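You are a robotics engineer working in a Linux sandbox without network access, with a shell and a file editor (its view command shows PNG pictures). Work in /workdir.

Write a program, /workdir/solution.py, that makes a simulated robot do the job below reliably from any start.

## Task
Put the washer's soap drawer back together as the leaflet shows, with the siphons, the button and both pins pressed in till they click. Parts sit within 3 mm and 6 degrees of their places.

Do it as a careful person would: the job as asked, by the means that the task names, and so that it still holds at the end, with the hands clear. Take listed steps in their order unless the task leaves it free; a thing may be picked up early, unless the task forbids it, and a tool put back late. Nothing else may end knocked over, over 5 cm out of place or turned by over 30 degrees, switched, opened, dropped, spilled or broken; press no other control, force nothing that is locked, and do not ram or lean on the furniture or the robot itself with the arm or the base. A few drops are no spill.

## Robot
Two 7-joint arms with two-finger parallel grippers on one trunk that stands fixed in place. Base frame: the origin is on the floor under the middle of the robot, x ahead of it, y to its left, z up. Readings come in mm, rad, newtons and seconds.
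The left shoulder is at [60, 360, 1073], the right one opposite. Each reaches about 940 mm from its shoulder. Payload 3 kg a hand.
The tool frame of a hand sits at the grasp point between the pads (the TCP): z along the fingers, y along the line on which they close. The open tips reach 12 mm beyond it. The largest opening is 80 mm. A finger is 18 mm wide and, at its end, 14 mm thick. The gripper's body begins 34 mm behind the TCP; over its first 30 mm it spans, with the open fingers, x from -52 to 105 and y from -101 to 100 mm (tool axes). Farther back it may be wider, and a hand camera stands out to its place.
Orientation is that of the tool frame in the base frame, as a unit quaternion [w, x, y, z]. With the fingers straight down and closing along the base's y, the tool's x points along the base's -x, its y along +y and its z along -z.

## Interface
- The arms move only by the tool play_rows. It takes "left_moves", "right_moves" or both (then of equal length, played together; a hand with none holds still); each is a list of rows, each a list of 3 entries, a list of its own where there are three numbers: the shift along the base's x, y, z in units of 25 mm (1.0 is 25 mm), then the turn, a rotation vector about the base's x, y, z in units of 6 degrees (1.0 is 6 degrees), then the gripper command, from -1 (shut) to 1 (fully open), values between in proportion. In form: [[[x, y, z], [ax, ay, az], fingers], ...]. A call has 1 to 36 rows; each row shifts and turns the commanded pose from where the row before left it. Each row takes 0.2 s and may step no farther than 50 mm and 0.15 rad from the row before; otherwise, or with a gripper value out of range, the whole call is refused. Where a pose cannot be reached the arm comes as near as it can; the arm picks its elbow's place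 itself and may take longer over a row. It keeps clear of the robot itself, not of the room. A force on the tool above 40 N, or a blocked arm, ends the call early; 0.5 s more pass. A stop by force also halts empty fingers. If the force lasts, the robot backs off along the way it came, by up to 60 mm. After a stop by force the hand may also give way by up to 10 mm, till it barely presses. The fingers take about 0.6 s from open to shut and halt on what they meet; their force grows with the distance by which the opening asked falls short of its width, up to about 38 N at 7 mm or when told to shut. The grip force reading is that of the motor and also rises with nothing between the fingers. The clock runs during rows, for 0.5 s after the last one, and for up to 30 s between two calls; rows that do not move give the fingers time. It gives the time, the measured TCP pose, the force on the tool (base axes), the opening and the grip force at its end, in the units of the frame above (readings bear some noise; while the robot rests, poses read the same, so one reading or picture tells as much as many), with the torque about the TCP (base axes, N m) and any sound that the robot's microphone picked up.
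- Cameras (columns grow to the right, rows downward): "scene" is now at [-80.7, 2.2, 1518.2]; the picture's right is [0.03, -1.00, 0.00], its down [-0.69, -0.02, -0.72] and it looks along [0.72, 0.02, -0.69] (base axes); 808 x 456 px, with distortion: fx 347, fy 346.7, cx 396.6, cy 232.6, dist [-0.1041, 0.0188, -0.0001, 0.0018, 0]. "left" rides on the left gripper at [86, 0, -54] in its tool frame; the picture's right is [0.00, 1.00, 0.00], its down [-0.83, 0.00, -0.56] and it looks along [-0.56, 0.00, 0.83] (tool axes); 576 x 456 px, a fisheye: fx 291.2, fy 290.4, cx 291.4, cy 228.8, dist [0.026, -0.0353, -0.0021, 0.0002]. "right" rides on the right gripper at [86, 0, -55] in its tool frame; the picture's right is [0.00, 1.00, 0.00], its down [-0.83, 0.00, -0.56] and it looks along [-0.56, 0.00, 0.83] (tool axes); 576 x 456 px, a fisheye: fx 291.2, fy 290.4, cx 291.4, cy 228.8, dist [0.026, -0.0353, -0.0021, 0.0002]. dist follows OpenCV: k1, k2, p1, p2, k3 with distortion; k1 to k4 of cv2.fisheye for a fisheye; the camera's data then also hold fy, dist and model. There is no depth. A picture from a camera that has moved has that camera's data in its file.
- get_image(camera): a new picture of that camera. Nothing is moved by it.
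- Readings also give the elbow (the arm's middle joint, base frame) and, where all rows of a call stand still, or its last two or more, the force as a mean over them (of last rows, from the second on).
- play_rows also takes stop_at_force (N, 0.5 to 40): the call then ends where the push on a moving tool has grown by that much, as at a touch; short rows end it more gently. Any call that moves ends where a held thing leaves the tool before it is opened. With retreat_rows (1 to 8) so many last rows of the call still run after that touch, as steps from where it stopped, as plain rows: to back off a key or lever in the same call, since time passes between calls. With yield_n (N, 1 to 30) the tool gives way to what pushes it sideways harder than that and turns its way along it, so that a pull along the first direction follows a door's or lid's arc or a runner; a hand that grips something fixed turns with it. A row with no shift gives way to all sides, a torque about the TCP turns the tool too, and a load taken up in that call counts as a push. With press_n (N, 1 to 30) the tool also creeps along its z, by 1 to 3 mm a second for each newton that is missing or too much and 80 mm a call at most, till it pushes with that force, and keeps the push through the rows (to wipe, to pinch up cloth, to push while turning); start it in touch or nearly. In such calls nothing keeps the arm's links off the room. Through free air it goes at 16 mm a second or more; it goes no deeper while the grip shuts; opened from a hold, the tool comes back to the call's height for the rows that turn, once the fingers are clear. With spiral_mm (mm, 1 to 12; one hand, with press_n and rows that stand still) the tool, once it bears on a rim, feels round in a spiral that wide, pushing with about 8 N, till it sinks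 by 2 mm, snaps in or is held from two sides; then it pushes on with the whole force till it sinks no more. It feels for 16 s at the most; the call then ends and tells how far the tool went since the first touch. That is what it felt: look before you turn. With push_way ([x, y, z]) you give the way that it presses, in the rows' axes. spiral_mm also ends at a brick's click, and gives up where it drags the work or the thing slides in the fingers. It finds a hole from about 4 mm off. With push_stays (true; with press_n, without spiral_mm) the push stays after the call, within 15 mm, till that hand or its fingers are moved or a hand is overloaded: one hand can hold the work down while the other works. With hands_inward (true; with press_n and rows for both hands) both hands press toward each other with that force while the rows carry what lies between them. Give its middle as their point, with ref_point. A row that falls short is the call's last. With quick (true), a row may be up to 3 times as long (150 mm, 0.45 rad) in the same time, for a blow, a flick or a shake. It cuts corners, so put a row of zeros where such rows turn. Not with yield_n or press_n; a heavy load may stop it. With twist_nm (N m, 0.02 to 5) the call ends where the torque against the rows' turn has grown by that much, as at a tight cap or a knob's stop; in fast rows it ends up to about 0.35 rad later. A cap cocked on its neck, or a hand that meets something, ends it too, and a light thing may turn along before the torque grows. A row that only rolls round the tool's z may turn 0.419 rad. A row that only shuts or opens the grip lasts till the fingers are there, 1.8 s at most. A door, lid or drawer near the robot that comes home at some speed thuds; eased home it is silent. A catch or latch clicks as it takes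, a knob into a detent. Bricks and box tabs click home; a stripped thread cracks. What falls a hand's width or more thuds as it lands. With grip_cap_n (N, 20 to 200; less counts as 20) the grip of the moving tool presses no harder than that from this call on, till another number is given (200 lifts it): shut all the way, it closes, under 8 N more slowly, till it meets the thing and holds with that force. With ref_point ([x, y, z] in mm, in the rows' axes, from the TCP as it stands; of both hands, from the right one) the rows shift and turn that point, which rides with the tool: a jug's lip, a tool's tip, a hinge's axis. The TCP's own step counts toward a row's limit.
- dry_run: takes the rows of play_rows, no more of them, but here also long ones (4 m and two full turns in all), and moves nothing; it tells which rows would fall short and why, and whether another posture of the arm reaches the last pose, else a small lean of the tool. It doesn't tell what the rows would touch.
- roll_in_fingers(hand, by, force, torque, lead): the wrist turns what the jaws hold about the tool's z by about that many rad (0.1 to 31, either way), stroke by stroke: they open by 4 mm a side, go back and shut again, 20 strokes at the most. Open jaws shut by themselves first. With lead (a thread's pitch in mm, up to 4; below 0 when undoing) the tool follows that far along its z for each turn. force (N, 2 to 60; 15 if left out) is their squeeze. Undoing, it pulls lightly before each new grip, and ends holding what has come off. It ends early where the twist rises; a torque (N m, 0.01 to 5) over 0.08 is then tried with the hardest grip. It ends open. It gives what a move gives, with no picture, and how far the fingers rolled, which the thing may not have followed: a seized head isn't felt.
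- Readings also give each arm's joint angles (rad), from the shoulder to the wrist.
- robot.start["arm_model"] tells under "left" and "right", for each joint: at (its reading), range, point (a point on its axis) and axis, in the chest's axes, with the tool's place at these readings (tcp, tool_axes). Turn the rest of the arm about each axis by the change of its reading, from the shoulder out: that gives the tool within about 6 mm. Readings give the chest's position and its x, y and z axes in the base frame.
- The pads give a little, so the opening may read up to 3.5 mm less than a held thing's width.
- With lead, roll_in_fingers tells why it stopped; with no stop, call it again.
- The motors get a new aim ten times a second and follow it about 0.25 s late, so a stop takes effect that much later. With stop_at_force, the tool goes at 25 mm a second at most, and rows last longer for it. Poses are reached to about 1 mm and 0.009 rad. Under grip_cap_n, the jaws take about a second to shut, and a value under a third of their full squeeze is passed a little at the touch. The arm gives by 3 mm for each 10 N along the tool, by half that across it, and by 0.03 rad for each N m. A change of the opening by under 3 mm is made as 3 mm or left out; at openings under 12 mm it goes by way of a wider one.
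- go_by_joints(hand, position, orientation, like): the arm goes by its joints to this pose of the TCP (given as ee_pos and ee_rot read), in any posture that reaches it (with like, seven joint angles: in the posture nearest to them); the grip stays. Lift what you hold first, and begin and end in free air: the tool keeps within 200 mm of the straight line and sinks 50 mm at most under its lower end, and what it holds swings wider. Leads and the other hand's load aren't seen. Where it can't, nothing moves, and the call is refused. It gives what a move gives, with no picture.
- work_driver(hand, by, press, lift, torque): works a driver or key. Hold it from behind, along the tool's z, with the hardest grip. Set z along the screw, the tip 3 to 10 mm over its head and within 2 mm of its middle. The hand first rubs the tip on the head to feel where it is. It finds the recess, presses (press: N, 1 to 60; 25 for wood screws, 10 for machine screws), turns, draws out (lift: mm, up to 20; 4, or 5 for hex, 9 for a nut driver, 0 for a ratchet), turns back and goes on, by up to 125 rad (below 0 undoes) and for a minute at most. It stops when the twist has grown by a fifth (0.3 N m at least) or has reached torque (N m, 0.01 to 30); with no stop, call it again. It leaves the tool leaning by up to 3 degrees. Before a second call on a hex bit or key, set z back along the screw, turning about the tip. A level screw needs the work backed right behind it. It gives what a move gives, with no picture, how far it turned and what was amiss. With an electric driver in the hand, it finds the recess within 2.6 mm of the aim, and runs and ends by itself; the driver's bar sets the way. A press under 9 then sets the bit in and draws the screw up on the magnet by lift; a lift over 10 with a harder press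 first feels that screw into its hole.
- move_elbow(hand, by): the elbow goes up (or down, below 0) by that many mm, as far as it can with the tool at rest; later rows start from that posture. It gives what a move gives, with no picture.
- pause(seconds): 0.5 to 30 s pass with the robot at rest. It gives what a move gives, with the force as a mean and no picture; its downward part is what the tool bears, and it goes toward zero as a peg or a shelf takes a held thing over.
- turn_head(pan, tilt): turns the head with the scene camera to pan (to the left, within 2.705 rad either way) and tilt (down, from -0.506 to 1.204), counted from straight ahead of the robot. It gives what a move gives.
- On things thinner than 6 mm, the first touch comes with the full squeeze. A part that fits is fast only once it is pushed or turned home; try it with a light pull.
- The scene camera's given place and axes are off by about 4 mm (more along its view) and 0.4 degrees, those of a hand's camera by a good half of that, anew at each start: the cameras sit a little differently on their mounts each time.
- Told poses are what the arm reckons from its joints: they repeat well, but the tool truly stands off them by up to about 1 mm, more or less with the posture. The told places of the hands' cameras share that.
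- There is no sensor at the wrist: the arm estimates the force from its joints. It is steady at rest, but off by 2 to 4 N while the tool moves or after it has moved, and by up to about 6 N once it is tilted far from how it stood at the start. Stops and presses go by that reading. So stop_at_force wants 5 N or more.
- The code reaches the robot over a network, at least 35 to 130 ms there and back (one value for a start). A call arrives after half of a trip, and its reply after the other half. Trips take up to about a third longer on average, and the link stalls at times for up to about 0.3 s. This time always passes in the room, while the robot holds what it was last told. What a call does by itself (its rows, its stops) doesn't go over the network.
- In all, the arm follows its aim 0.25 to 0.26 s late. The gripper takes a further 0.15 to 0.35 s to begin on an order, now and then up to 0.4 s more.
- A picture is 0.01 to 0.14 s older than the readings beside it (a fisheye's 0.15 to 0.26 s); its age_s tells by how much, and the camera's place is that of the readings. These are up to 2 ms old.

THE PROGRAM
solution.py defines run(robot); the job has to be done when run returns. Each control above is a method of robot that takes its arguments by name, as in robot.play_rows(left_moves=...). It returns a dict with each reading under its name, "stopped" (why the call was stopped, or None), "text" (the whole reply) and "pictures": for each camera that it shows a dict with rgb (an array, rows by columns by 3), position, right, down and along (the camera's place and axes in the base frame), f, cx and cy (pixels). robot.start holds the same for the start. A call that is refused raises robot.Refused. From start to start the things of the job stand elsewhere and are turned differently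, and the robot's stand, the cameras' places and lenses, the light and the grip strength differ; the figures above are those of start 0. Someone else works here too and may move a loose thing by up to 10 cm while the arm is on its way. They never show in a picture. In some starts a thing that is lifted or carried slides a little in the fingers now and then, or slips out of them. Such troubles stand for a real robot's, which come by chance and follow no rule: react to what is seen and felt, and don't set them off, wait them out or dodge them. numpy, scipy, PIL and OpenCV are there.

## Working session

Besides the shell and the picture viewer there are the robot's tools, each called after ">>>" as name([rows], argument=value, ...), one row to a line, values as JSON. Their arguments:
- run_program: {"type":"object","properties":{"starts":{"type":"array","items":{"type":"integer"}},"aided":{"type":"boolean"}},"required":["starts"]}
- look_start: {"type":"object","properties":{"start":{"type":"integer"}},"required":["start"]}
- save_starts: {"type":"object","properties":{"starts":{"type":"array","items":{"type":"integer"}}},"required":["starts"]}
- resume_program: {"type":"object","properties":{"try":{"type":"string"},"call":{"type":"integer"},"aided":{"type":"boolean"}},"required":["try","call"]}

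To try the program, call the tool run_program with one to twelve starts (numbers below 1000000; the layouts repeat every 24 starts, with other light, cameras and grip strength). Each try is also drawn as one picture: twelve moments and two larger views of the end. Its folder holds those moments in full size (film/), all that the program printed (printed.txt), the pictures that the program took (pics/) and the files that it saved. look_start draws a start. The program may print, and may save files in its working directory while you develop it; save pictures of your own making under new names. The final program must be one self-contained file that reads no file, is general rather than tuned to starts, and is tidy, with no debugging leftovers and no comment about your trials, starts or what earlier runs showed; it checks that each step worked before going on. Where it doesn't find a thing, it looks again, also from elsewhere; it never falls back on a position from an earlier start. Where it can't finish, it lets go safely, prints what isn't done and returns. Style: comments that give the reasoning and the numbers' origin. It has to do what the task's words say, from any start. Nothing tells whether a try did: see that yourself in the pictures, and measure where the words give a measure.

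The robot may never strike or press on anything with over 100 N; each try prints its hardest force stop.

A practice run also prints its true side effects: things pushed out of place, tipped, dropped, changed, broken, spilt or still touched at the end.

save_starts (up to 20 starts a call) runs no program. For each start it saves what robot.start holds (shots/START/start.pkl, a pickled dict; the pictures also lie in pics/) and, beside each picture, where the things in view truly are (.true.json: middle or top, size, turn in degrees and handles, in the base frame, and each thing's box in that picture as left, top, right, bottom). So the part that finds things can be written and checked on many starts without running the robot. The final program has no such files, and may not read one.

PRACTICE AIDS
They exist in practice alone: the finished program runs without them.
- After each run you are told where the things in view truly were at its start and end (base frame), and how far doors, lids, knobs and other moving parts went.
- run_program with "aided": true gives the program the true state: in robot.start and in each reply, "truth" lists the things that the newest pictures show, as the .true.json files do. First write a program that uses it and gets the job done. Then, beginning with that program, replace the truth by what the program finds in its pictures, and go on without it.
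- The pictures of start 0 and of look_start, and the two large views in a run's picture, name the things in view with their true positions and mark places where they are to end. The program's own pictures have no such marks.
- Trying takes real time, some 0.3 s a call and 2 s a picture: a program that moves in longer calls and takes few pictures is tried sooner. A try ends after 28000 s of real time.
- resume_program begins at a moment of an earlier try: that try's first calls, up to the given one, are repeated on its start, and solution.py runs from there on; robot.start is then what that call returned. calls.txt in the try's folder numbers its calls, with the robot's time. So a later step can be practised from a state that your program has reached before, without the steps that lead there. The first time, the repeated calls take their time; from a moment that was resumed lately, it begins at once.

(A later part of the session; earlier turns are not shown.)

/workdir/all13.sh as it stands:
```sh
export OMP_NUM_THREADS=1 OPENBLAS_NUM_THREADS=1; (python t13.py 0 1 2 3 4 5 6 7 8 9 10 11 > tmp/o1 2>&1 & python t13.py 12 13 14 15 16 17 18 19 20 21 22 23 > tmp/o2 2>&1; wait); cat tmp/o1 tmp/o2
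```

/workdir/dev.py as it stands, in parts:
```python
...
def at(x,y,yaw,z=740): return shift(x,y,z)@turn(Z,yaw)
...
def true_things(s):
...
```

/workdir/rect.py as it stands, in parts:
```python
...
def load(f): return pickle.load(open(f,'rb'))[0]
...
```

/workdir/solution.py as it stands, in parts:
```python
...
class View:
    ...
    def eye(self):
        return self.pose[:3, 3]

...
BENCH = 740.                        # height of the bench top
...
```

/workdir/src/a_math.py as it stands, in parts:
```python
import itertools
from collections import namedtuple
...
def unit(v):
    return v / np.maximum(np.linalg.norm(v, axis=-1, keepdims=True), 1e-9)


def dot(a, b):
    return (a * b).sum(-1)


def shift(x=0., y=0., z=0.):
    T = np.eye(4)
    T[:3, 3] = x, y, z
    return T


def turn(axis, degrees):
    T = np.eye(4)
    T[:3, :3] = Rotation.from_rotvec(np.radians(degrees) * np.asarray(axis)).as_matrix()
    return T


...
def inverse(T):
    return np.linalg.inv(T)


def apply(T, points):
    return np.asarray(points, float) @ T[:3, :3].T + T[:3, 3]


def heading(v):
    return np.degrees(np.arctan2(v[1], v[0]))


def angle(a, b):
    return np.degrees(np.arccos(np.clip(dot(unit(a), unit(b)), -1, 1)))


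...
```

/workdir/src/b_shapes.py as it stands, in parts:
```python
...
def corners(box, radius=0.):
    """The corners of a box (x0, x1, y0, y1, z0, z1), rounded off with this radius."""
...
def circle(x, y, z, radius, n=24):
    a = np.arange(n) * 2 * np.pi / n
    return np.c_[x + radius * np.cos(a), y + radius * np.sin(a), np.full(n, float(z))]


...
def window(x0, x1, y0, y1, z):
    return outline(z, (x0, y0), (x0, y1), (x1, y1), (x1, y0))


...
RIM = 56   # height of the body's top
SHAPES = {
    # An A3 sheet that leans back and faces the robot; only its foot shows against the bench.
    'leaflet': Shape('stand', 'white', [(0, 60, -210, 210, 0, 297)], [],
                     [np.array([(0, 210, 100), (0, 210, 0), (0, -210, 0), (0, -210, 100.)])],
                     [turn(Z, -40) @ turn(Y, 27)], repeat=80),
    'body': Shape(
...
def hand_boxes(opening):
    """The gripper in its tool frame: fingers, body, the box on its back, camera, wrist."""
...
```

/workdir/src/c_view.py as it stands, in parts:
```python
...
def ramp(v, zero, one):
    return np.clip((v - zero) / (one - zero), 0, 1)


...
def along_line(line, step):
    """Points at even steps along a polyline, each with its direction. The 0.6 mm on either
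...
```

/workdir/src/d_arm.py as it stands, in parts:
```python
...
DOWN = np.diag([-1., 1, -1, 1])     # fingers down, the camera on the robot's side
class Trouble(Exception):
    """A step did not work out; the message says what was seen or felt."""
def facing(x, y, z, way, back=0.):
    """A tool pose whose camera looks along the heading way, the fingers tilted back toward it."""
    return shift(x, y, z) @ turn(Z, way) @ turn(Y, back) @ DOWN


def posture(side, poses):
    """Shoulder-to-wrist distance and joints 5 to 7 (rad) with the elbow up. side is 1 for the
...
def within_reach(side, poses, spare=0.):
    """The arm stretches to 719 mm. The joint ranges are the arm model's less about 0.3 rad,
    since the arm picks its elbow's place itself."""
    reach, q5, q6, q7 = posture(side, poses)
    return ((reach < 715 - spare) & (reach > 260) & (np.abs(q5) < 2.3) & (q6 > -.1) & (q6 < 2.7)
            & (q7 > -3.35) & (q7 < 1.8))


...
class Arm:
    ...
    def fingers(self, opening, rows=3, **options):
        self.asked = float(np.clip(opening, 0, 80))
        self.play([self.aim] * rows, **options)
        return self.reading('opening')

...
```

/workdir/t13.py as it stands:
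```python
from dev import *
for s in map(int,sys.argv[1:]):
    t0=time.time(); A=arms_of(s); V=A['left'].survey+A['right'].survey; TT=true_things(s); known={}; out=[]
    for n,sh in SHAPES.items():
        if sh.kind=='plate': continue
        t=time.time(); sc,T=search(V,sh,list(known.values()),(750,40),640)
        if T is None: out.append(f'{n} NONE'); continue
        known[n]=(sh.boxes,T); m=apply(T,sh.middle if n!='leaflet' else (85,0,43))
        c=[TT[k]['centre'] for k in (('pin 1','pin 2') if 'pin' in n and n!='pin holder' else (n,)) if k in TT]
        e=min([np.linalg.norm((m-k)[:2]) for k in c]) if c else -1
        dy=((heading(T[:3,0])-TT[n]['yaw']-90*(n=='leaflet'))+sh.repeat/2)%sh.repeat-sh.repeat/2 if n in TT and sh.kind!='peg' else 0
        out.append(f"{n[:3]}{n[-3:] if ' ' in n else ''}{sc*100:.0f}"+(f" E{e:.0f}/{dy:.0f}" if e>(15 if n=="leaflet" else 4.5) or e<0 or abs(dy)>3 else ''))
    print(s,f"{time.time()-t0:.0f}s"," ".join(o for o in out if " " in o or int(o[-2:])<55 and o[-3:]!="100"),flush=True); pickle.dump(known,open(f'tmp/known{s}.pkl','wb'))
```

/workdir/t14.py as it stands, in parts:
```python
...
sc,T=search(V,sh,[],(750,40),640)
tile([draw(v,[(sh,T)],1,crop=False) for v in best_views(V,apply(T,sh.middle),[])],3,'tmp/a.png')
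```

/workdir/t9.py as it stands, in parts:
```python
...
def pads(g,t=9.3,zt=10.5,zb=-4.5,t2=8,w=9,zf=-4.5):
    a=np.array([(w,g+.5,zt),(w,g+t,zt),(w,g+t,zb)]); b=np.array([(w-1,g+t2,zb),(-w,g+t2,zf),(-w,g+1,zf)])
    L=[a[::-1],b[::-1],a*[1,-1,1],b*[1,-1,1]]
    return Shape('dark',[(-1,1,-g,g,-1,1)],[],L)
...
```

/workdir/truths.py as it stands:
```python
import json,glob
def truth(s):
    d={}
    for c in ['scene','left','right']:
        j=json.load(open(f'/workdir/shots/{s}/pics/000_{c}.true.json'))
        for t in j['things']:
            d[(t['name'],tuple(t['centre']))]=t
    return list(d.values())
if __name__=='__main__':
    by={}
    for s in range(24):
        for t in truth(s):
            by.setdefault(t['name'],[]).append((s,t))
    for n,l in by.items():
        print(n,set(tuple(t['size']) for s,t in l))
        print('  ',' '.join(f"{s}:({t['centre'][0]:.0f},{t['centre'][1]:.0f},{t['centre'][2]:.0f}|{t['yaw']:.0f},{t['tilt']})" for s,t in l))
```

```bash
cd /workdir
cat > src/e_grips.py <<'E'
# ----------------------------------------------------------- grips and places

# pose: the tool in the part's frame. width: of the part between the pads. clear: the room left
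# for each finger on the way in. use: 'seat' fits the part, 'pass' offers it to the other hand,
# 'move' only carries it over the bench.
Grip = namedtuple('Grip', 'pose width clear use')
LEANS = (0, 10, -10, 20, -20, 30, -30, 40, -40)   # a leaning hand reaches farther


def grips(use, x, y, z, way, width, clear=7, leans=(0,), frame=np.eye(4)):
    """A grip from above, both ways round, with the hand leaning about the line it closes on."""
    return [Grip(frame @ facing(x, y, z, way + flip, lean), width, clear, use) for lean in leans for flip in (0, 180)]


def plate_grips(name):
    """The tab by its edges, which centres the plate in the pads' grooves. The finger tips end
    12 mm beyond the TCP and have to stay above the body's rim."""
    return grips('seat', 0, 0, 66.5, 0, 2 * SHAPES[name].boxes[1, 1, 1])


def cup_grips():
    """The bays leave no room round a cup, so it is set in by its stem."""
    return (grips('seat', 0, 0, 38, 90, 10, 6) + grips('move', 0, 0, 36, 0, 50, 7, LEANS[:7])
            + grips('move', 0, 0, 36, 90, 62, 7, LEANS[:7]))


def peg_grips(name, shank_at):
    """A lying peg is lifted by its shank, the head away from the camera, and the other hand
    takes the head end on, its tips 2 mm short of the head's underside."""
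    shape = SHAPES[name]
    (_, r), _, (_, length) = shape.boxes[0]
    (_, R), _, (_, top) = shape.boxes[1]
    lying = inverse(shape.rests[0])
    return (grips('seat', 0, 0, length + 14.2, 0, 2 * R)
            + grips('pass', shank_at - top / 2, 0, 13.5, 0, 2 * r, 8, frame=lying)[:1]
            + grips('move', length / 2, 0, 16.5, 0, 2 * R, 6, LEANS, lying)
            + grips('move', 0, 0, 16.5, 90, top, 6, LEANS, lying))


GRIPS = {
    'body': (grips('move', 5, 39, 44, 0, 58, 8, LEANS[:7]) + grips('move', 15, 11.5, 50, 0, 3, 9, LEANS[:3])
             + grips('move', 2, 34, 50, 90, 4, 9, LEANS[:7])),
    'divider': plate_grips('divider'),
    'gate': plate_grips('gate'),
    'strainer': plate_grips('strainer'),
    'bleach cup': cup_grips(),
    'softener cup': cup_grips(),
    'bleach siphon': peg_grips('bleach siphon', 24),
    'softener siphon': peg_grips('softener siphon', 24),
    'cover': grips('seat', 0, 0, 19, 90, 12, 8) + grips('move', 0, 0, 17, 90, 12, 8, LEANS[1:5])
             + grips('move', 0, 0, 17, 0, 40, 7, LEANS[:7]),
    'button': peg_grips('button', 4.5),
    'front': grips('seat', 7, 0, 73.3, 90, 8, 8) + grips('move', 7, 0, 76, 90, 8, 8, LEANS[1:7]),
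    'first pin': peg_grips('first pin', 8),
    'second pin': peg_grips('second pin', 8),
}

# poses: the ways the part may sit, in the body's frame. entry: how far above its place it first
# meets something. clicks: it has to be pressed home.
Seat = namedtuple('Seat', 'poses entry clicks')


def seat(x, y, z, turns, entry, clicks=False):
    return Seat([shift(x, y, z) @ turn(Z, t) for t in turns], entry, clicks)


# In the leaflet's order. A round part's turns are those that leave room for the fingers.
SEATS = {
    'divider': seat(35, -27.5, 3, (0, 180), 53),
    'gate': seat(-25, -27.5, 3, (0, 180), 53),
    'strainer': seat(-92, -27.5, 3, (0, 180), 53),
    'bleach cup': seat(36, 39, 3, (0, 180), 53),
    'softener cup': seat(-32, 39, 3, (0, 180), 53),
    'bleach siphon': seat(36, 39, 7, (90, 270), 34, True),
    'softener siphon': seat(-32, 39, 7, (90, 270), 34, True),
    'cover': seat(2, 39, RIM, (0, 180), 8),
    'button': seat(-98.5, 39, RIM - 16, (0, 180), 16, True),
    'front': seat(120.5, 0, 0, (0,), 50),
    'first pin': seat(105, 42, 40, (0, 180), 20, True),
    'second pin': seat(105, -42, 40, (0, 180), 20, True),
}


def skin(boxes, step=7):
    """Points all over the faces of these boxes."""
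    points = []
    for box in boxes:
        axes = [np.linspace(lo, hi, int(np.ceil((hi - lo) / step)) + 1) for lo, hi in box]
        grid = np.array(np.meshgrid(*axes)).reshape(3, -1).T
        points.append(grid[(grid[..., None] == box).any((1, 2))])
    return np.vstack(points)


@functools.lru_cache(None)
def hand_skin(opening):
    boxes = hand_boxes(opening)
    return np.vstack([skin(boxes[:6], 7), skin(boxes[6:-1], 12), skin(boxes[-1:], 30)])


class Terrain:
    """A height map of the bench and the things (boxes, pose) on it, grown by a margin. What is
    free on it can also be reached from straight above."""
    CELL, CORNER, SIZE = 2., np.array([100, -900]), (600, 900)

    def __init__(self, things, margin=4):
        tiles = []
        for boxes, pose in things:
            for box in boxes:
                levels = np.linspace(*box[2], int(np.ptp(box[2]) / 20) + 2)   # slices follow a leaning thing
                tiles += [apply(pose, corners([*box[:2], z])) for z in zip(levels, levels[1:])]
        self.height = np.full(self.SIZE, BENCH, np.float32)
        for tile in sorted(tiles, key=lambda t: t[:, 2].max()):
            hull = cv2.convexHull(self.cells(tile)[:, ::-1].copy())
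            cv2.fillConvexPoly(self.height, hull, tile[:, 2].max() + min(margin, 3))
        size = 2 * round(margin / self.CELL) + 1
        self.height = cv2.dilate(self.height, cv2.getStructuringElement(cv2.MORPH_ELLIPSE, (size, size)))

    def cells(self, points):
        return np.clip((points[..., :2] - self.CORNER) / self.CELL + .5, 0, np.subtract(self.SIZE, 1)).astype(np.int32)

    def gap(self, poses, points):
        """For each pose the least height of the points above the map."""
        gaps = [np.zeros(0)]
        for i in range(0, len(poses), 200):
            T = np.asarray(poses[i:i + 200], np.float32)
            p = points.astype(np.float32) @ T[:, :3, :3].transpose(0, 2, 1) + T[:, None, :3, 3]
            cells = self.cells(p)
            gaps.append((p[..., 2] - self.height[cells[..., 0], cells[..., 1]]).min(1))
        return np.concatenate(gaps)


E
sed -i 's/^import itertools/import functools\nimport itertools/' src/a_math.py
cat > t15.py <<'E'
from dev import *
print(len(hand_skin(30)))
for s in range(24):
    K=pickle.load(open(f'tmp/known{s}.pkl','rb')); TT=true_things(s)
    for n in ('divider','gate','strainer'): K[n]=(SHAPES[n].boxes,at(*TT[n]['centre'][:2],TT[n]['yaw'],746))
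    pickle.dump(K,open(f'tmp/known{s}.pkl','wb'))
    out=[]; gone=[]
    for n in ['body']+list(SEATS):
        ter=Terrain([v for k,v in K.items() if k!=n and k not in gone and (k!='draining block' or SHAPES[n].kind!='plate')]); gone.append(n)
        res={}
        for g in GRIPS[n]:
            T=K[n][1]@g.pose
            if T[2,2]>-.7: continue
            for side in (1,-1):
                r=within_reach(side,T)[0]; c=ter.gap([T],hand_skin(g.width+2*g.clear))[0]>0
                res.setdefault(g.use,[]).append((side,r,c,round(angle(T[:3,2],-Z)),g.width))
        main=[u for u in ('seat','pass') if u in res]
        if main and any(r and c for _,r,c,_,_ in res[main[0]]): continue
        why='' if not main else 'coll' if any(r for _,r,c,_,_ in res[main[0]]) else 'reach'
        mv=sorted((l,-w,sd) for sd,r,c,l,w in res.get('move',[]) if r and c)
        if n=='body': mv=sorted(mv,key=lambda m:(m[1]!=-58,m[0]))
        out.append(f"{n[:3]}{n[-3:] if ' ' in n else ''}:{why}:"+(f"{mv[0][0]}deg/w{-mv[0][1]:.0f}" if mv else 'STUCK'))
    print(s,' '.join(out))
E
python t15.py
```

```text
1296
0 bod::20deg/w58 fro:reach:20deg/w8
1 bod::0deg/w58 gat:reach:STUCK sofhon:coll:0deg/w54 but:reach:10deg/w29 firpin:reach:STUCK
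2 bod::0deg/w58 blehon:reach:0deg/w23 sofhon:reach:0deg/w54
3 bod::0deg/w58 but:coll:0deg/w29
4 bod::0deg/w58 sofhon:coll:0deg/w54 fro:reach:10deg/w8 firpin:reach:30deg/w33
5 bod::0deg/w58 blehon:coll:30deg/w23 sofhon:reach:0deg/w54 but:reach:0deg/w29
6 bod::0deg/w58 but:coll:STUCK firpin:coll:10deg/w33
7 bod::0deg/w58 but:reach:0deg/w22 fro:reach:30deg/w8
8 bod::0deg/w58 cov:reach:10deg/w12 secpin:reach:0deg/w33
9 bod::0deg/w58 secpin:coll:0deg/w33
10 bod::20deg/w4 but:coll:0deg/w29
11 bod::0deg/w58
12 bod::0deg/w58 blehon:coll:0deg/w54 but:reach:0deg/w29 firpin:reach:0deg/w33
13 bod::0deg/w58 sofcup:reach:20deg/w62 blehon:coll:0deg/w54 sofhon:coll:10deg/w54 but:reach:STUCK
14 bod::0deg/w58 but:coll:20deg/w29
15 bod::0deg/w58 but:coll:20deg/w29
16 bod::10deg/w58 blehon:coll:10deg/w54 sofhon:reach:10deg/w54 firpin:coll:0deg/w33 secpin:reach:0deg/w33
17 bod::0deg/w58 sofhon:coll:0deg/w54 fro:reach:STUCK
18 bod::0deg/w58 blehon:reach:0deg/w54 secpin:coll:0deg/w33
19 bod::0deg/w58 sofcup:reach:10deg/w50 blehon:reach:0deg/w54 but:reach:0deg/w29
20 bod::0deg/w58 sofcup:reach:20deg/w50 sofhon:reach:0deg/w54 but:coll:0deg/w29
21 bod::0deg/w58 sofhon:reach:0deg/w54
22 bod::0deg/w58 sofhon:coll:0deg/w54
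23 bod::0deg/w58 sofcup:reach:10deg/w62 sofhon:reach:0deg/w54 but:reach:10deg/w29
```

```bash
cd /workdir; cat >> dev.py <<'E'
COL={'white':(230,230,230),'wood':(80,150,200),'yellow':(0,220,230),'pink':(200,150,250),'teal':(180,180,0),'red':(0,0,255),'black':(40,40,40),'green':(0,170,0),'blue':(255,80,0),'grey':(150,150,150)}
def plot(K,label='',sc=.5,tools=(),ghost=()):
    im=np.full((int(800*sc),int(1300*sc),3),(70,85,105),np.uint8); P=lambda p: np.round(np.c_[(650-p[:,1])*sc,(1150-p[:,0])*sc]).astype(np.int32)
    for sd in (1,-1): cv2.circle(im,tuple(int(v) for v in P(np.array([[60,360.*sd]]))[0]),int(795*sc),(110,125,145),1)
    for n,(b,T) in K.items():
        for box in b: cv2.fillConvexPoly(im,cv2.convexHull(P(apply(T,corners(box)))),COL[SHAPES[n].colour])
        if n=='body': cv2.polylines(im,[P(apply(T,window(-64,68,13,65,0)))],1,(0,0,0))
    for b,T in ghost:
        for box in b: cv2.polylines(im,[cv2.convexHull(P(apply(T,corners(box))))],1,(0,255,0))
    for T in tools:
        for box in hand_boxes(30)[6:10]: cv2.polylines(im,[cv2.convexHull(P(apply(T,corners(box))))],1,(255,255,0))
    cv2.putText(im,label,(4,16),0,.6,(0,255,255),2); return im
E
cat > t16.py <<'E'
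from dev import *
ims=[]
for s,n in ((1,'gate'),(1,'first pin'),(13,'button'),(17,'front'),(6,'button'),(4,'first pin')):
    K=pickle.load(open(f'tmp/known{s}.pkl','rb')); order=['body']+list(SEATS); gone=order[1:order.index(n)+1]
    K2={k:v for k,v in K.items() if k not in gone}; print(s,n,apply(K[n][1],SHAPES[n].middle)); o=[]
    for g in GRIPS[n]:
        T=K[n][1]@g.pose
        if T[2,2]>-.7: continue
        for side in (1,-1):
            d,q5,q6,q7=[v[0] for v in posture(side,T)]
            if d<730: o.append(f"  {g.use} w{g.width:.0f} lean{angle(T[:3,2],-Z):.0f} d{d:.0f} q7 {q7:.1f} "+' '.join(f"{k}:{gp:.0f}" for k,v in K2.items() if (gp:=Terrain([v]).gap([T],hand_skin(g.width+2*g.clear))[0])<0))
    print('\n'.join(o[:7])); ims.append(plot(K,f'{s} {n}'))
tile(ims,3,'tmp/a.png')
E
python t16.py
```

```text
1 gate [858. 250. 779.]
  seat w32 lean0 d720 q7 -1.5 
  seat w32 lean0 d720 q7 1.7 
1 first pin [ 899.44 -116.33  748.14]
  move w16 lean30 d728 q7 -2.9 body:-23
  move w16 lean30 d728 q7 0.2 body:-23
  move w16 lean40 d717 q7 -2.8 body:-29
  move w16 lean40 d717 q7 0.3 leaflet:-18 body:-29 draining block:-18 pin holder:-18 second pin:-18
13 button [879.48 -77.08 750.72]
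  move w29 lean30 d723 q7 -2.2 front:-40
  move w29 lean30 d723 q7 0.9 front:-60
  move w29 lean40 d714 q7 -1.9 front:-53
  move w29 lean40 d714 q7 1.2 leaflet:-18 body:-18 front:-80 draining block:-18 pin holder:-18 first pin:-18 second pin:-18
17 front [ 838.49 -166.08  774.33]
  seat w8 lean0 d723 q7 -1.4 leaflet:-3
  seat w8 lean0 d723 q7 1.8 leaflet:-3
  move w8 lean10 d716 q7 1.7 leaflet:-21
  move w8 lean10 d716 q7 -1.5 leaflet:-21
  move w8 lean20 d712 q7 1.6 leaflet:-26
  move w8 lean20 d712 q7 -1.6 leaflet:-26
  move w8 lean30 d711 q7 1.4 leaflet:-33
6 button [ 688.2  -122.11  750.84]
  pass w8 lean0 d719 q7 -2.3 leaflet:-51 body:-10 front:-26
  pass w8 lean0 d604 q7 -3.0 leaflet:-51 body:-10 front:-26
  move w22 lean0 d707 q7 -2.3 leaflet:-12 body:-7 front:-23
  move w22 lean0 d586 q7 -3.0 leaflet:-12 body:-7 front:-23
  move w22 lean0 d707 q7 0.9 body:-7 front:-23
  move w22 lean0 d586 q7 0.2 body:-7 front:-23
  move w22 lean10 d688 q7 -2.1 body:-12 front:-27
4 first pin [ 899.88 -213.94  748.61]
  move w33 lean20 d719 q7 -2.7 
  move w33 lean20 d719 q7 0.5 
  move w33 lean30 d702 q7 -2.5 
  move w33 lean30 d702 q7 0.7 
  move w33 lean40 d696 q7 -2.1 
  move w33 lean40 d696 q7 1.1 leaflet:-17 body:-17 draining block:-17 pin holder:-17 second pin:-17
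```

View /workdir/tmp/a.png

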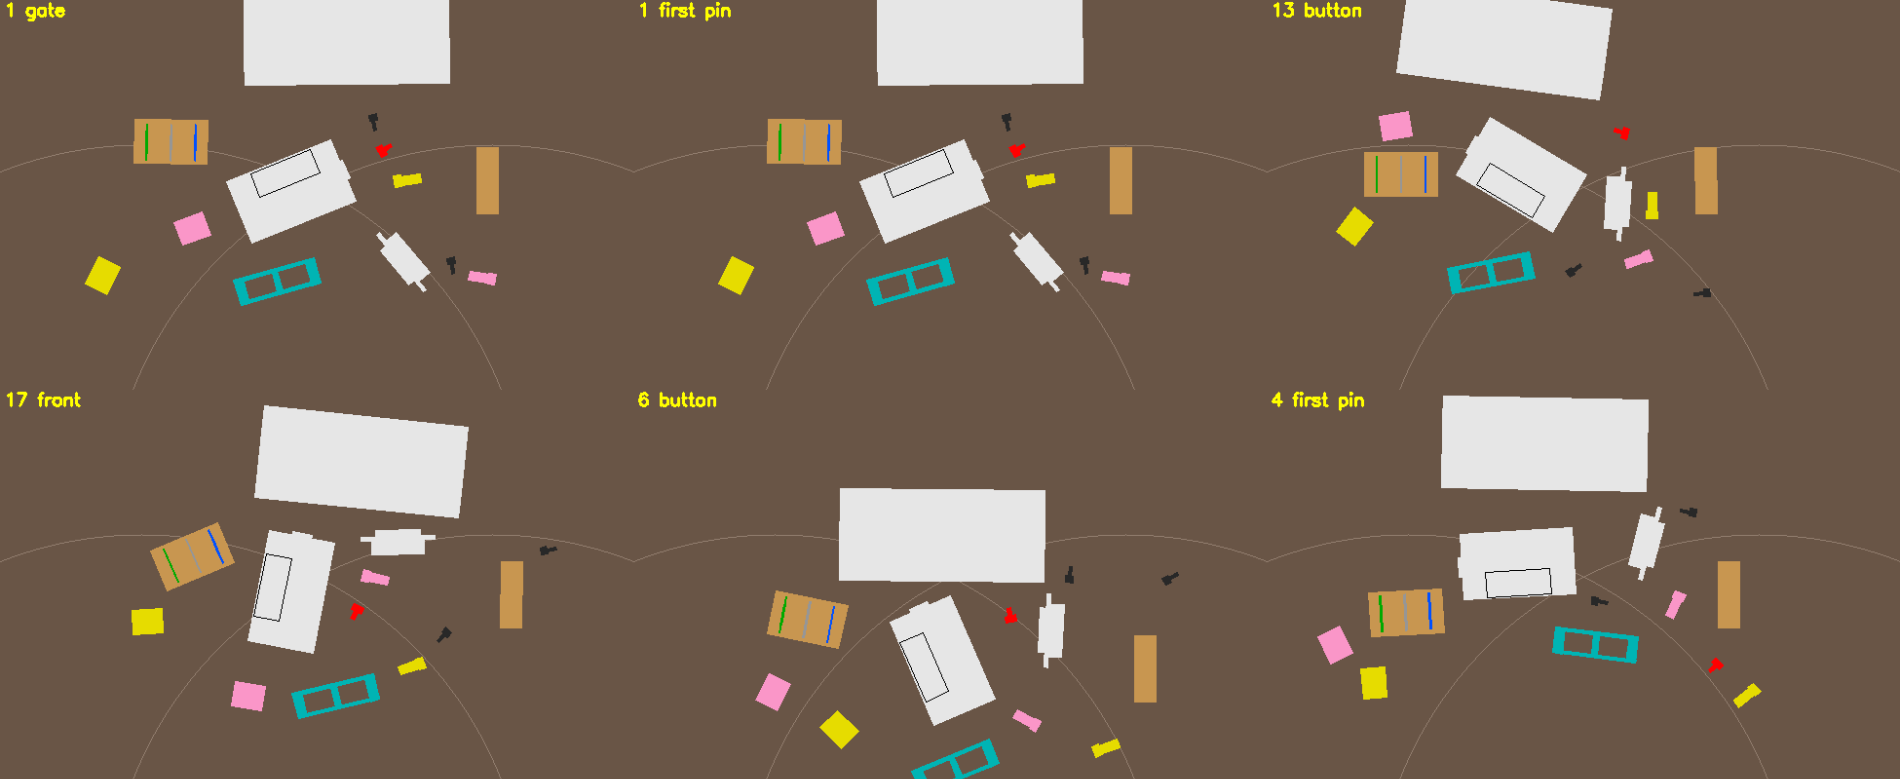

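```bash
cd /workdir; python - <<'E'
p='src/e_grips.py'; s=open(p).read()
i=s.index("# poses: the ways the part may sit")
s='''# ----------------------------------------------------------- grips and places

# pose: the tool in the held part's frame. entry: the same before the fingers close; it may be a
# little askew, for the pads turn a light part square. width: of the part between the pads.
# opening: on the way in. use: 'seat' fits the part, 'pass' offers it to the other hand, 'move'
# only carries it over the bench.
Grip = namedtuple('Grip', 'pose entry width opening use')
LEANS = (0, 10, -10, 20, -20, 30, -30, 40, -40)   # a leaning hand reaches farther


def grips(use, x, y, tips, way, width, clear, leans=(0,), skews=(), frame=np.eye(4), flips=(0, 180)):
    """Grips from above with the finger tips at this height, the plainest first. The hand leans
    about the line it closes on. clear is the room for each finger; skews are rotation vectors."""
    found = []
    for skew, lean, flip in itertools.product([np.zeros(3), *skews, *-np.array(skews)], leans, flips):
        height = tips + 12 * np.cos(np.radians(lean)) + 9 * abs(np.sin(np.radians(lean)))
        pose = frame @ facing(x, y, height, way + flip, lean)
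        entry = frame @ shift(x, y, height) @ turn(Z, way) @ turn(skew, 1.) @ turn(Z, flip) @ turn(Y, lean) @ DOWN
        found.append((abs(lean) + 2 * np.linalg.norm(skew),
                      Grip(pose, entry, width, min(80, width + 2 * clear + .4 * abs(skew[2])), use)))
    return [grip for _, grip in sorted(found, key=lambda f: f[0])]


def plate_grips(name):
    """The tab by its edges, which centres the plate in the pads' grooves. The finger tips have
    to stay above the body's rim."""
    return grips('seat', 0, 0, 54.5, 0, 2 * SHAPES[name].boxes[1, 1, 1], 7, skews=(3 * X, 4 * Y))


def cup_grips():
    """The bays leave no room round a cup, so it is set in by its stem."""
    return (grips('seat', 0, 0, 26, 90, 10, 6) + grips('move', 0, 0, 24, 0, 50, 7, LEANS[:7])
            + grips('move', 0, 0, 24, 90, 62, 7, LEANS[:7]))


def peg_grips(name, shank_at):
    """A lying peg is lifted by its shank, the head away from the camera, and the other hand
    takes the head end on, its tips 2 mm short of the head's underside."""
    shape = SHAPES[name]
    (_, r), _, (_, length) = shape.boxes[0]
    (_, R), _, (_, top) = shape.boxes[1]
    lying = inverse(shape.rests[0])
    return (grips('seat', 0, 0, length + 2.2, 0, 2 * R, 7)
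            + grips('pass', shank_at - top / 2, 0, 1.5, 0, 2 * r, 8, (0,), [12 * Z], lying, flips=[0])
            + grips('move', 0, 0, 1.5, 90, top, 6, LEANS, [12 * Z], lying)
            + grips('move', length / 2 if length < 30 else 0, 0, 1.5, 0, 2 * R, 6, LEANS, [25 * Z], lying))


GRIPS = {
    'body': (grips('move', 5, 39, 32, 0, 58, 8, LEANS[:7]) + grips('move', 15, 11.5, 38, 0, 3, 9, LEANS[:3])
             + grips('move', 2, 34, 38, 90, 4, 9, LEANS[:7])),
    'divider': plate_grips('divider'),
    'gate': plate_grips('gate'),
    'strainer': plate_grips('strainer'),
    'bleach cup': cup_grips(),
    'softener cup': cup_grips(),
    'bleach siphon': peg_grips('bleach siphon', 24),
    'softener siphon': peg_grips('softener siphon', 24),
    'cover': (grips('seat', 0, 0, 7, 90, 12, 8, LEANS[:5], [3 * X]) + grips('move', 0, 0, 5, 0, 40, 7, LEANS[:7])),
    'button': peg_grips('button', 4.5),
    'front': grips('seat', 7, 0, 61.3, 90, 8, 8, LEANS[:7], [4 * X]),
    'first pin': peg_grips('first pin', 8),
    'second pin': peg_grips('second pin', 8),
}

'''+s[i:]
s=s.replace("int(np.ptp(box[2]) / 20) + 2","int(np.ptp(box[2]) * np.hypot(*pose[:2, 2]) / 5) + 2")
open(p,'w').write(s)
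E
cat > src/f_plan.py <<'E'
# ------------------------------------------------------------------ planning

# How a part gets to its seat: the arm that picks it up and its grip, then the arm that takes it
# over, or None.
Way = namedtuple('Way', 'arm grip taker')
# How a thing gets to another place on the bench.
Move = namedtuple('Move', 'name arm grip goal')


def can_hold(arm, tools, opening, terrain=None, spare=0.):
    """True for tool poses that point down, are within reach and leave the hand clear."""
    ok = tools[:, 2, 2] < -.7
    if ok.any():
        ok[ok] = within_reach(arm.side, tools[ok], spare)
    if terrain:
        ok[ok] = terrain.gap(tools[ok], hand_skin(round(opening))) > 0
    return ok


def distance_to(box, frames, points):
    """For each frame the least distance, seen from above, from the points to a box in it."""
    local = (points[None, :, :2] - frames[:, None, :2, 3]) @ frames[:, :2, :2]
    return np.linalg.norm(local - np.clip(local, box[:2, 0], box[:2, 1]), axis=-1).min(1)


class Scene:
    """What is known of the things, and the choice of grips and places."""

    def __init__(self, arms):
        self.arms = arms
        self.at = {}        # poses of the things on the bench
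        self.seated = {}    # poses of the fitted parts in the body's frame
        self.area = None    # the outline of the bench as far as things were seen to stand on it

    def pose(self, name):
        return self.at['body'] @ self.seated[name] if name in self.seated else self.at[name]

    def solids(self, *but):
        return [(SHAPES[n].boxes, self.pose(n)) for n in [*self.at, *self.seated] if n not in but]

    def footprint(self, name):
        """Points round the thing's outline; of the leaflet, round its foot."""
        boxes = SHAPES[name].boxes if name != 'leaflet' else np.array([[(0, 1), (-210, 210), (0, 1)]])
        hull = cv2.convexHull(apply(self.at[name], skin(boxes, 99))[:, :2].astype(np.float32))[:, 0]
        return along_line(np.c_[np.vstack([hull, hull[:1]]), np.zeros(len(hull) + 1)], 8)[0]

    def mark_area(self):
        self.area = cv2.convexHull(np.vstack([self.footprint(n) for n in self.at])[:, :2].astype(np.float32))[:, 0]

    def in_area(self, poses, points, margin):
        side = unit(np.roll(self.area, -1, 0) - self.area)
        inward = side[:, ::-1] * [-1, 1]
        p = points @ poses[:, :2, :3].transpose(0, 2, 1) + poses[:, None, :2, 3]
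        return (p @ inward.T - dot(self.area, inward)).min((1, 2)) > margin

    def spots(self, name, step, twist):
        """Poses all over the known bench for a thing lying as it does now."""
        shape, now = SHAPES[name], self.at[name]
        middle = apply(now, shape.middle)
        grid = [np.arange(lo, hi, step) for lo, hi in zip(self.area.min(0), self.area.max(0))]
        turns = np.array([turn(Z, t) @ shift(*-middle[:2]) @ now for t in np.arange(0, 360, twist)])
        poses = (np.array([shift(*p) for p in itertools.product(*grid)])[:, None] @ turns).reshape(-1, 4, 4)
        bounds = np.c_[shape.points.min(0), shape.points.max(0)]
        return poses[self.in_area(poses, corners(bounds), 15)]

    def seat_choices(self, name, arm, grip, *but, spare=0.):
        """The poses in the body in which this arm can fit the part with this grip."""
        terrain = Terrain(self.solids('body', name, *self.seated, *but))
        poses = np.array(SEATS[name].poses)
        goals = self.at['body'] @ poses
        ok = can_hold(arm, goals @ grip.pose, grip.width + 6, terrain, spare)
        return poses[ok & (terrain.gap(goals, skin(SHAPES[name].boxes)) > -2)]

    def ways(self, name, *but):
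        """Every way that ends in the seat, wherever the part may lie."""
        direct = [Way(arm, grip, None) for grip in GRIPS[name] if grip.use == 'seat' for arm in self.arms
                  if len(self.seat_choices(name, arm, grip, *but))]
        return direct + [Way(arm, grip, taker) for grip in GRIPS[name] if grip.use == 'pass'
                         for arm, taker in (self.arms, self.arms[::-1]) if any(w.arm is taker for w in direct)]

    def pick_terrain(self, name, *but):
        """A plate's own block, and the body under its own parts, are no obstacles."""
        return Terrain(self.solids(name, *but))

    def way(self, name, *but):
        """The plainest way from where the part lies, or None."""
        terrain = self.pick_terrain(name, *but)
        for way in self.ways(name, *but):
            if can_hold(way.arm, self.at[name][None] @ way.grip.entry, way.grip.opening, terrain)[0]:
                return way

    def lifts(self, name, *but):
        """The arms and grips that can lift the thing where it lies."""
        terrain = self.pick_terrain(name, *but)
        return [(arm, grip) for grip in GRIPS[name] for arm in self.arms
                if can_hold(arm, self.at[name][None] @ grip.entry, grip.opening, terrain)[0]]

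    def carry(self, name, poses, *but):
        """A move to the first of these poses that one grip can both start from and end at."""
        terrain = self.pick_terrain(name, *but)
        lifts = self.lifts(name, *but)
        for i in range(0, len(poses), 40):
            for arm, grip in lifts[:12]:
                ok = can_hold(arm, poses[i:i + 40] @ grip.pose, grip.opening, terrain, 10)
                if ok.any():
                    return Move(name, arm, grip, poses[i + ok.argmax()])

    def move_aside(self, name, keep_clear=()):
        """A move to a roomy place, off the points in keep_clear, from which the part can go on to
        its seat. Parts that are moved out of the way may have to wait for the body to get there."""
        shape = SHAPES[name]
        poses = self.spots(name, 25, 30)
        points = np.vstack([self.footprint(n) for n in self.at if n != name] + list(keep_clear))
        middles = (poses @ np.r_[shape.middle, 1])[:, :3]
        flat = shift(*-apply(self.at[name], shape.middle)[:2]) @ self.at[name]
        outline = apply(flat, shape.points)
        room = distance_to(np.c_[outline.min(0), outline.max(0)], poses @ inverse(flat), points)
        terrain = self.pick_terrain(name)
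        ok = (room > 15) & (terrain.gap(poses, shape.middle[None]) > 0)
        if len(keep_clear):
            ok &= distance_to(np.c_[outline.min(0), outline.max(0)], poses @ inverse(flat), np.vstack(keep_clear)) > 25
        poses, room, middles = poses[ok], room[ok], middles[ok]
        cost = np.linalg.norm(middles - apply(self.at[name], shape.middle), axis=1) / 8 - np.minimum(room, 90)
        order = np.argsort(cost)
        poses, cost = poses[order][:1500], cost[order][:1500]
        onward = np.zeros(len(poses), bool)
        for way in self.ways(name):
            if way.grip.entry is way.grip.pose or np.allclose(way.grip.entry, way.grip.pose):
                onward[~onward] = can_hold(way.arm, poses[~onward] @ way.grip.pose, way.grip.opening + 10, terrain, 30)
        return self.carry(name, poses[onward]) or (self.carry(name, poses) if len(keep_clear) else None)

    def body_costs(self, poses, spare):
        """For each pose of the body, about how many extra moves the rest of the job would take."""
        cost = np.zeros(len(poses))
        for name in SEATS:
            if name in self.seated or name not in self.at:
                continue
            shape, near = SHAPES[name], min(self.arms, key=lambda a: -a.side * self.at[name][1, 3])
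            fits = {arm: np.zeros(len(poses), bool) for arm in self.arms}
            for arm, pose, grip in itertools.product(self.arms, SEATS[name].poses, GRIPS[name][:2 - (shape.repeat == 180)]):
                fits[arm] |= within_reach(arm.side, poses @ pose @ grip.pose, spare)
            lifters = {a for a in self.arms if a is near or np.hypot(*self.at[name][:2, 3] - (60, 360 * a.side)) < 770}
            setters = [a for a in self.arms if (lifters - {a} if shape.kind == 'peg' else a in lifters)]
            cost += np.where(np.any([fits[a] for a in setters], 0), 0,
                             np.where(np.any(list(fits.values()), 0) & (shape.kind != 'plate'), 1.5, 100))
        return cost

    def in_the_way(self, poses):
        """For each thing on the bench, its distance from the body at each pose. The front will
        stick out, but by then only the pins and the stands are left."""
        return {n: distance_to(np.array([(-115, 147 if SHAPES[n].kind == 'stand' or 'pin' in n else 122), (-70, 70)]),
                               poses, self.footprint(n)) for n in self.at if n != 'body' and SHAPES[n].kind != 'plate'}

    def body_place(self, stay=True):
        """Where the body had best stand, as a move (None to stay) and the things in its way."""
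        now = self.at['body']
        poses = np.vstack([now[None], self.spots('body', 20, 15)])
        poses = poses[(np.abs(poses[:, 1, 3]) < 260) & (poses[:, 0, 3] < 760) | (np.arange(len(poses)) == 0)]
        cost = self.body_costs(poses, 25) + 1 + np.linalg.norm((poses - now)[:, :3, 3], axis=1) / 500
        cost[0] = self.body_costs(now[None], 5)[0] if stay else 1000
        gaps = self.in_the_way(poses)
        for name, gap in gaps.items():
            blocks = gap < np.where(np.arange(len(poses)) > 0, 15, 4)
            cost += (blocks * (100 if SHAPES[name].kind == 'stand' else 1.5)
                     + ~blocks * .6 * ramp(gap, 100 if SHAPES[name].kind == 'peg' or name == 'leaflet' else 45, 15))
        for i in np.argsort(cost)[:150]:
            if cost[i] > 99:
                break
            if i == 0:
                return None, []
            blockers = [n for n, gap in gaps.items() if gap[i] < 15]
            move = self.carry('body', poses[i:i + 1], *blockers)
            if move:
                return move, blockers
        raise Trouble('no place was found for the body that both hands can work at')

    def next_step(self, name):
        """The way to the part's seat if there is one, else a move that should open one."""
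        way = self.way(name) or (self.ways(name) and self.move_aside(name))
        if way:
            return way
        target = SEATS[name].poses[0]
        places = [apply(T, SHAPES[name].middle) for T in (self.at[name], self.at['body'] @ target)]
        movable = [n for n in self.at if n in GRIPS and n != name and SHAPES[n].kind != 'plate']
        movable = [n for n in movable if min(np.linalg.norm((self.footprint(n) - p)[:, :2], axis=1).min() for p in places) < 200]
        movable.sort(key=lambda n: n == 'body')
        for group in itertools.chain(itertools.combinations(movable, 1), itertools.combinations(movable, 2)):
            if self.ways(name, *group) and self.lifts(name, *group):
                for other in group:
                    move = other != 'body' and self.move_aside(other, [p + circle(0, 0, 0, r) for p in places for r in (1, 50, 100)])
                    if move:
                        return move
        return self.body_step(stay=False)

    def body_step(self, stay=True):
        """The next move toward a good place for the body, or None if it stands well."""
        move, blockers = self.body_place(stay)
        for name in blockers:
            aside = self.move_aside(name, [apply(move.goal, skin([[(-125, 150), (-80, 80), (0, 1)]], 15))])
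            if aside:
                return aside
        if blockers:
            raise Trouble(f'the {blockers[0]} is in the way of the body and cannot be moved')
        return move


E
cat > t17.py <<'E'
from dev import *
class FA:
    def __init__(s,n): s.name=n; s.side=1 if n=='left' else -1
def sim(s,K,verbose=True):
    S=Scene([FA('left'),FA('right')]); S.at={k:v[1] for k,v in K.items()}; S.mark_area(); log=[]; t0=time.time(); ghost=[]
    ab=lambda n: n[:3]+(n[-3:] if ' ' in n else '')
    lean=lambda n,g: (lambda a: f"/{a:.0f}" if a>1 else '')(angle((S.at[n]@g.entry)[:3,2],-Z))+('' if np.allclose(g.entry,g.pose) else 's')
    def do(m): log.append(f"[{ab(m.name)} {m.arm.name[0]}w{m.grip.width:.0f}{lean(m.name,m.grip)}"+(f" {m.goal[0,3]:.0f},{m.goal[1,3]:.0f},{heading(m.goal[:3,0]):.0f}]" if m.name=='body' else ']')); S.at[m.name]=m.goal; ghost.append((SHAPES[m.name].boxes,m.goal))
    try:
        for _ in range(6):
            m=S.body_step()
            if not m: break
            do(m)
        for n in SEATS:
            for _ in range(6):
                w=S.next_step(n)
                if isinstance(w,Way): break
                do(w)
            else: raise Trouble('loop '+n)
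            l=lean(n,w.grip)
            if l: log.append(ab(n)+l)
            S.seated[n]=SEATS[n].poses[0]; del S.at[n]
    except Trouble as e: log.append('FAIL '+str(e))
    if verbose or 'FAIL' in log[-1:] : print(s,f'{time.time()-t0:.0f}s',' '.join(log),flush=True)
    im=plot(K,str(s),.36,ghost=ghost); return im,log
if __name__=='__main__':
    ims=[sim(s,pickle.load(open(f'tmp/known{s}.pkl','rb')))[0] for s in map(int,sys.argv[2:])]
    tile(ims,4,sys.argv[1])
E
export OMP_NUM_THREADS=1 OPENBLAS_NUM_THREADS=1; (python t17.py tmp/a.png 0 1 2 3 4 5 6 7 8 9 10 11 > tmp/o1 2>&1 & python t17.py tmp/b.png 12 13 14 15 16 17 18 19 20 21 22 23 > tmp/o2 2>&1; wait); cat tmp/o1 tmp/o2
```

```text
0 1s [blecup lw50/20] FAIL the cover is in the way of the body and cannot be moved
1 1s FAIL the cover is in the way of the body and cannot be moved
2 10s [bod rw58 611,72,173] [blehon rw54s] sofhons [bod lw58 611,72,173] [bod lw58 611,72,173] [bod lw58 611,72,173] [bod lw58 611,72,173] [bod lw58 611,72,173] [bod lw58 611,72,173] FAIL loop front
3 13s [bod lw58 695,231,-173] [sofhon lw18] [but rw29] [bod lw58 615,230,172] [bod lw58 615,230,172] [bod lw58 615,230,172] [bod lw58 615,230,172] [bod lw58 615,230,172] [bod lw58 615,230,172] FAIL loop front
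4 14s [bod lw58 704,179,-177] sofhons [bod lw58 704,179,-177] [bod lw58 704,179,-177] [bod lw58 704,179,-177] [bod lw58 704,179,-177] [bod lw58 704,179,-177] [bod lw58 704,179,-177] FAIL loop front
5 12s [cov lw12] [bod lw58 662,45,109] blehons [sofhon rw54] [bod rw58 662,45,109] [bod rw58 662,45,109] [bod rw58 662,45,109] [bod rw58 662,45,109] [bod rw58 662,45,109] [bod rw58 662,45,109] FAIL loop button
6 3s [bod lw58 559,81,-112] [fro rw8] [but lw22] [firpin rw33/10]
7 15s [sofcup rw10] [bod rw58/20 659,-36,-99] [but rw29s] [bod rw58 740,-122,111] [bod rw58 740,-122,111] [bod rw58 740,-122,111] [bod rw58 740,-122,111] [bod rw58 740,-122,111] [bod rw58 740,-122,111] FAIL loop front
8 8s cov/10 FAIL no place was found for the body that both hands can work at
9 3s [bod lw58 633,-14,-154] [firpin rw33/10] secpins
10 2s [bod lw4/20 681,141,-84] [but rw29]
11 13s [bod lw58 598,116,-116] [bod lw58 598,116,-116] [bod lw58 598,116,-116] [bod lw58 598,116,-116] [bod lw58 598,116,-116] [bod lw58 598,116,-116] [bod lw58 598,116,-116] FAIL loop front
12 1s FAIL the cover is in the way of the body and cannot be moved
13 13s [bod lw58 743,130,-106] [sofcup lw62/20] [blehon rw54] [sofhon lw54/10] [fro rw8] [but rw29/40] [bod lw58 704,184,134] [bod lw58 705,185,149] [bod lw58 705,185,149] [bod lw58 705,185,149] [bod lw58 705,185,149] [bod lw58 705,185,149] FAIL loop front
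14 2s [but rw29/20] [firpin lw33]
15 9s [bod lw58/20 666,179,-74] [but rw29/20] [bod lw58 630,156,-179] [bod lw58 630,156,-179] [bod lw58 630,156,-179] [bod lw58 630,156,-179] [bod lw58 630,156,-179] [bod lw58 630,156,-179] FAIL loop front
16 2s [bod lw58/10 749,155,84] [blehon rw54/20] [sofhon rw54/10] [firpin rw33] secpins
17 7s [bod lw58 675,132,-71] [sofhon rw54/10] [but lw29] [bod lw58 675,132,-71] [bod lw58 675,132,-71] [bod lw58 675,132,-71] [bod lw58 675,132,-71] [bod lw58 675,132,-71] [bod lw58 675,132,-71] FAIL loop front
18 14s [bod rw58 679,25,-105] [blehon rw54] [bod lw58 679,25,-105] [bod lw58 679,25,-105] [bod lw58 679,25,-105] [bod lw58 679,25,-105] [bod lw58 679,25,-105] [bod lw58 679,25,-105] FAIL loop front
19 13s [cov lw12] [bod lw58 691,120,151] [sofcup lw50/10] [blehon rw54] buts [bod lw58 691,120,151] [bod lw58 691,120,151] [bod lw58 691,120,151] [bod lw58 691,120,151] [bod lw58 691,120,151] [bod lw58 691,120,151] FAIL loop front
20 13s [sofcup lw50/20] [blehon lw54] [sofhon rw54] buts [bod lw58 696,101,-99] [bod lw58 696,101,-99] [bod lw58 696,101,-99] [bod lw58 696,101,-99] [bod lw58 696,101,-99] [bod lw58 696,101,-99] FAIL loop front
21 10s [bod lw58 617,-34,-100] [sofhon rw54] [bod lw58 580,-37,-175] [bod lw58 580,-37,-175] [bod lw58 580,-37,-175] [bod lw58 580,-37,-175] [bod lw58 580,-37,-175] [bod lw58 580,-37,-175] FAIL loop front
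22 10s [sofhon rw54] [but lw29] [bod lw58 618,61,-116] [bod lw58 618,61,-116] [bod lw58 618,61,-116] [bod lw58 618,61,-116] [bod lw58 618,61,-116] [bod lw58 618,61,-116] FAIL loop front
23 10s [bod lw58 680,46,-98] [sofcup lw50/10] [sofhon rw54] [but rw29/10] [bod lw58 680,46,-98] [bod lw58 680,46,-98] [bod lw58 680,46,-98] [bod lw58 680,46,-98] [bod lw58 680,46,-98] [bod lw58 680,46,-98] FAIL loop front
```

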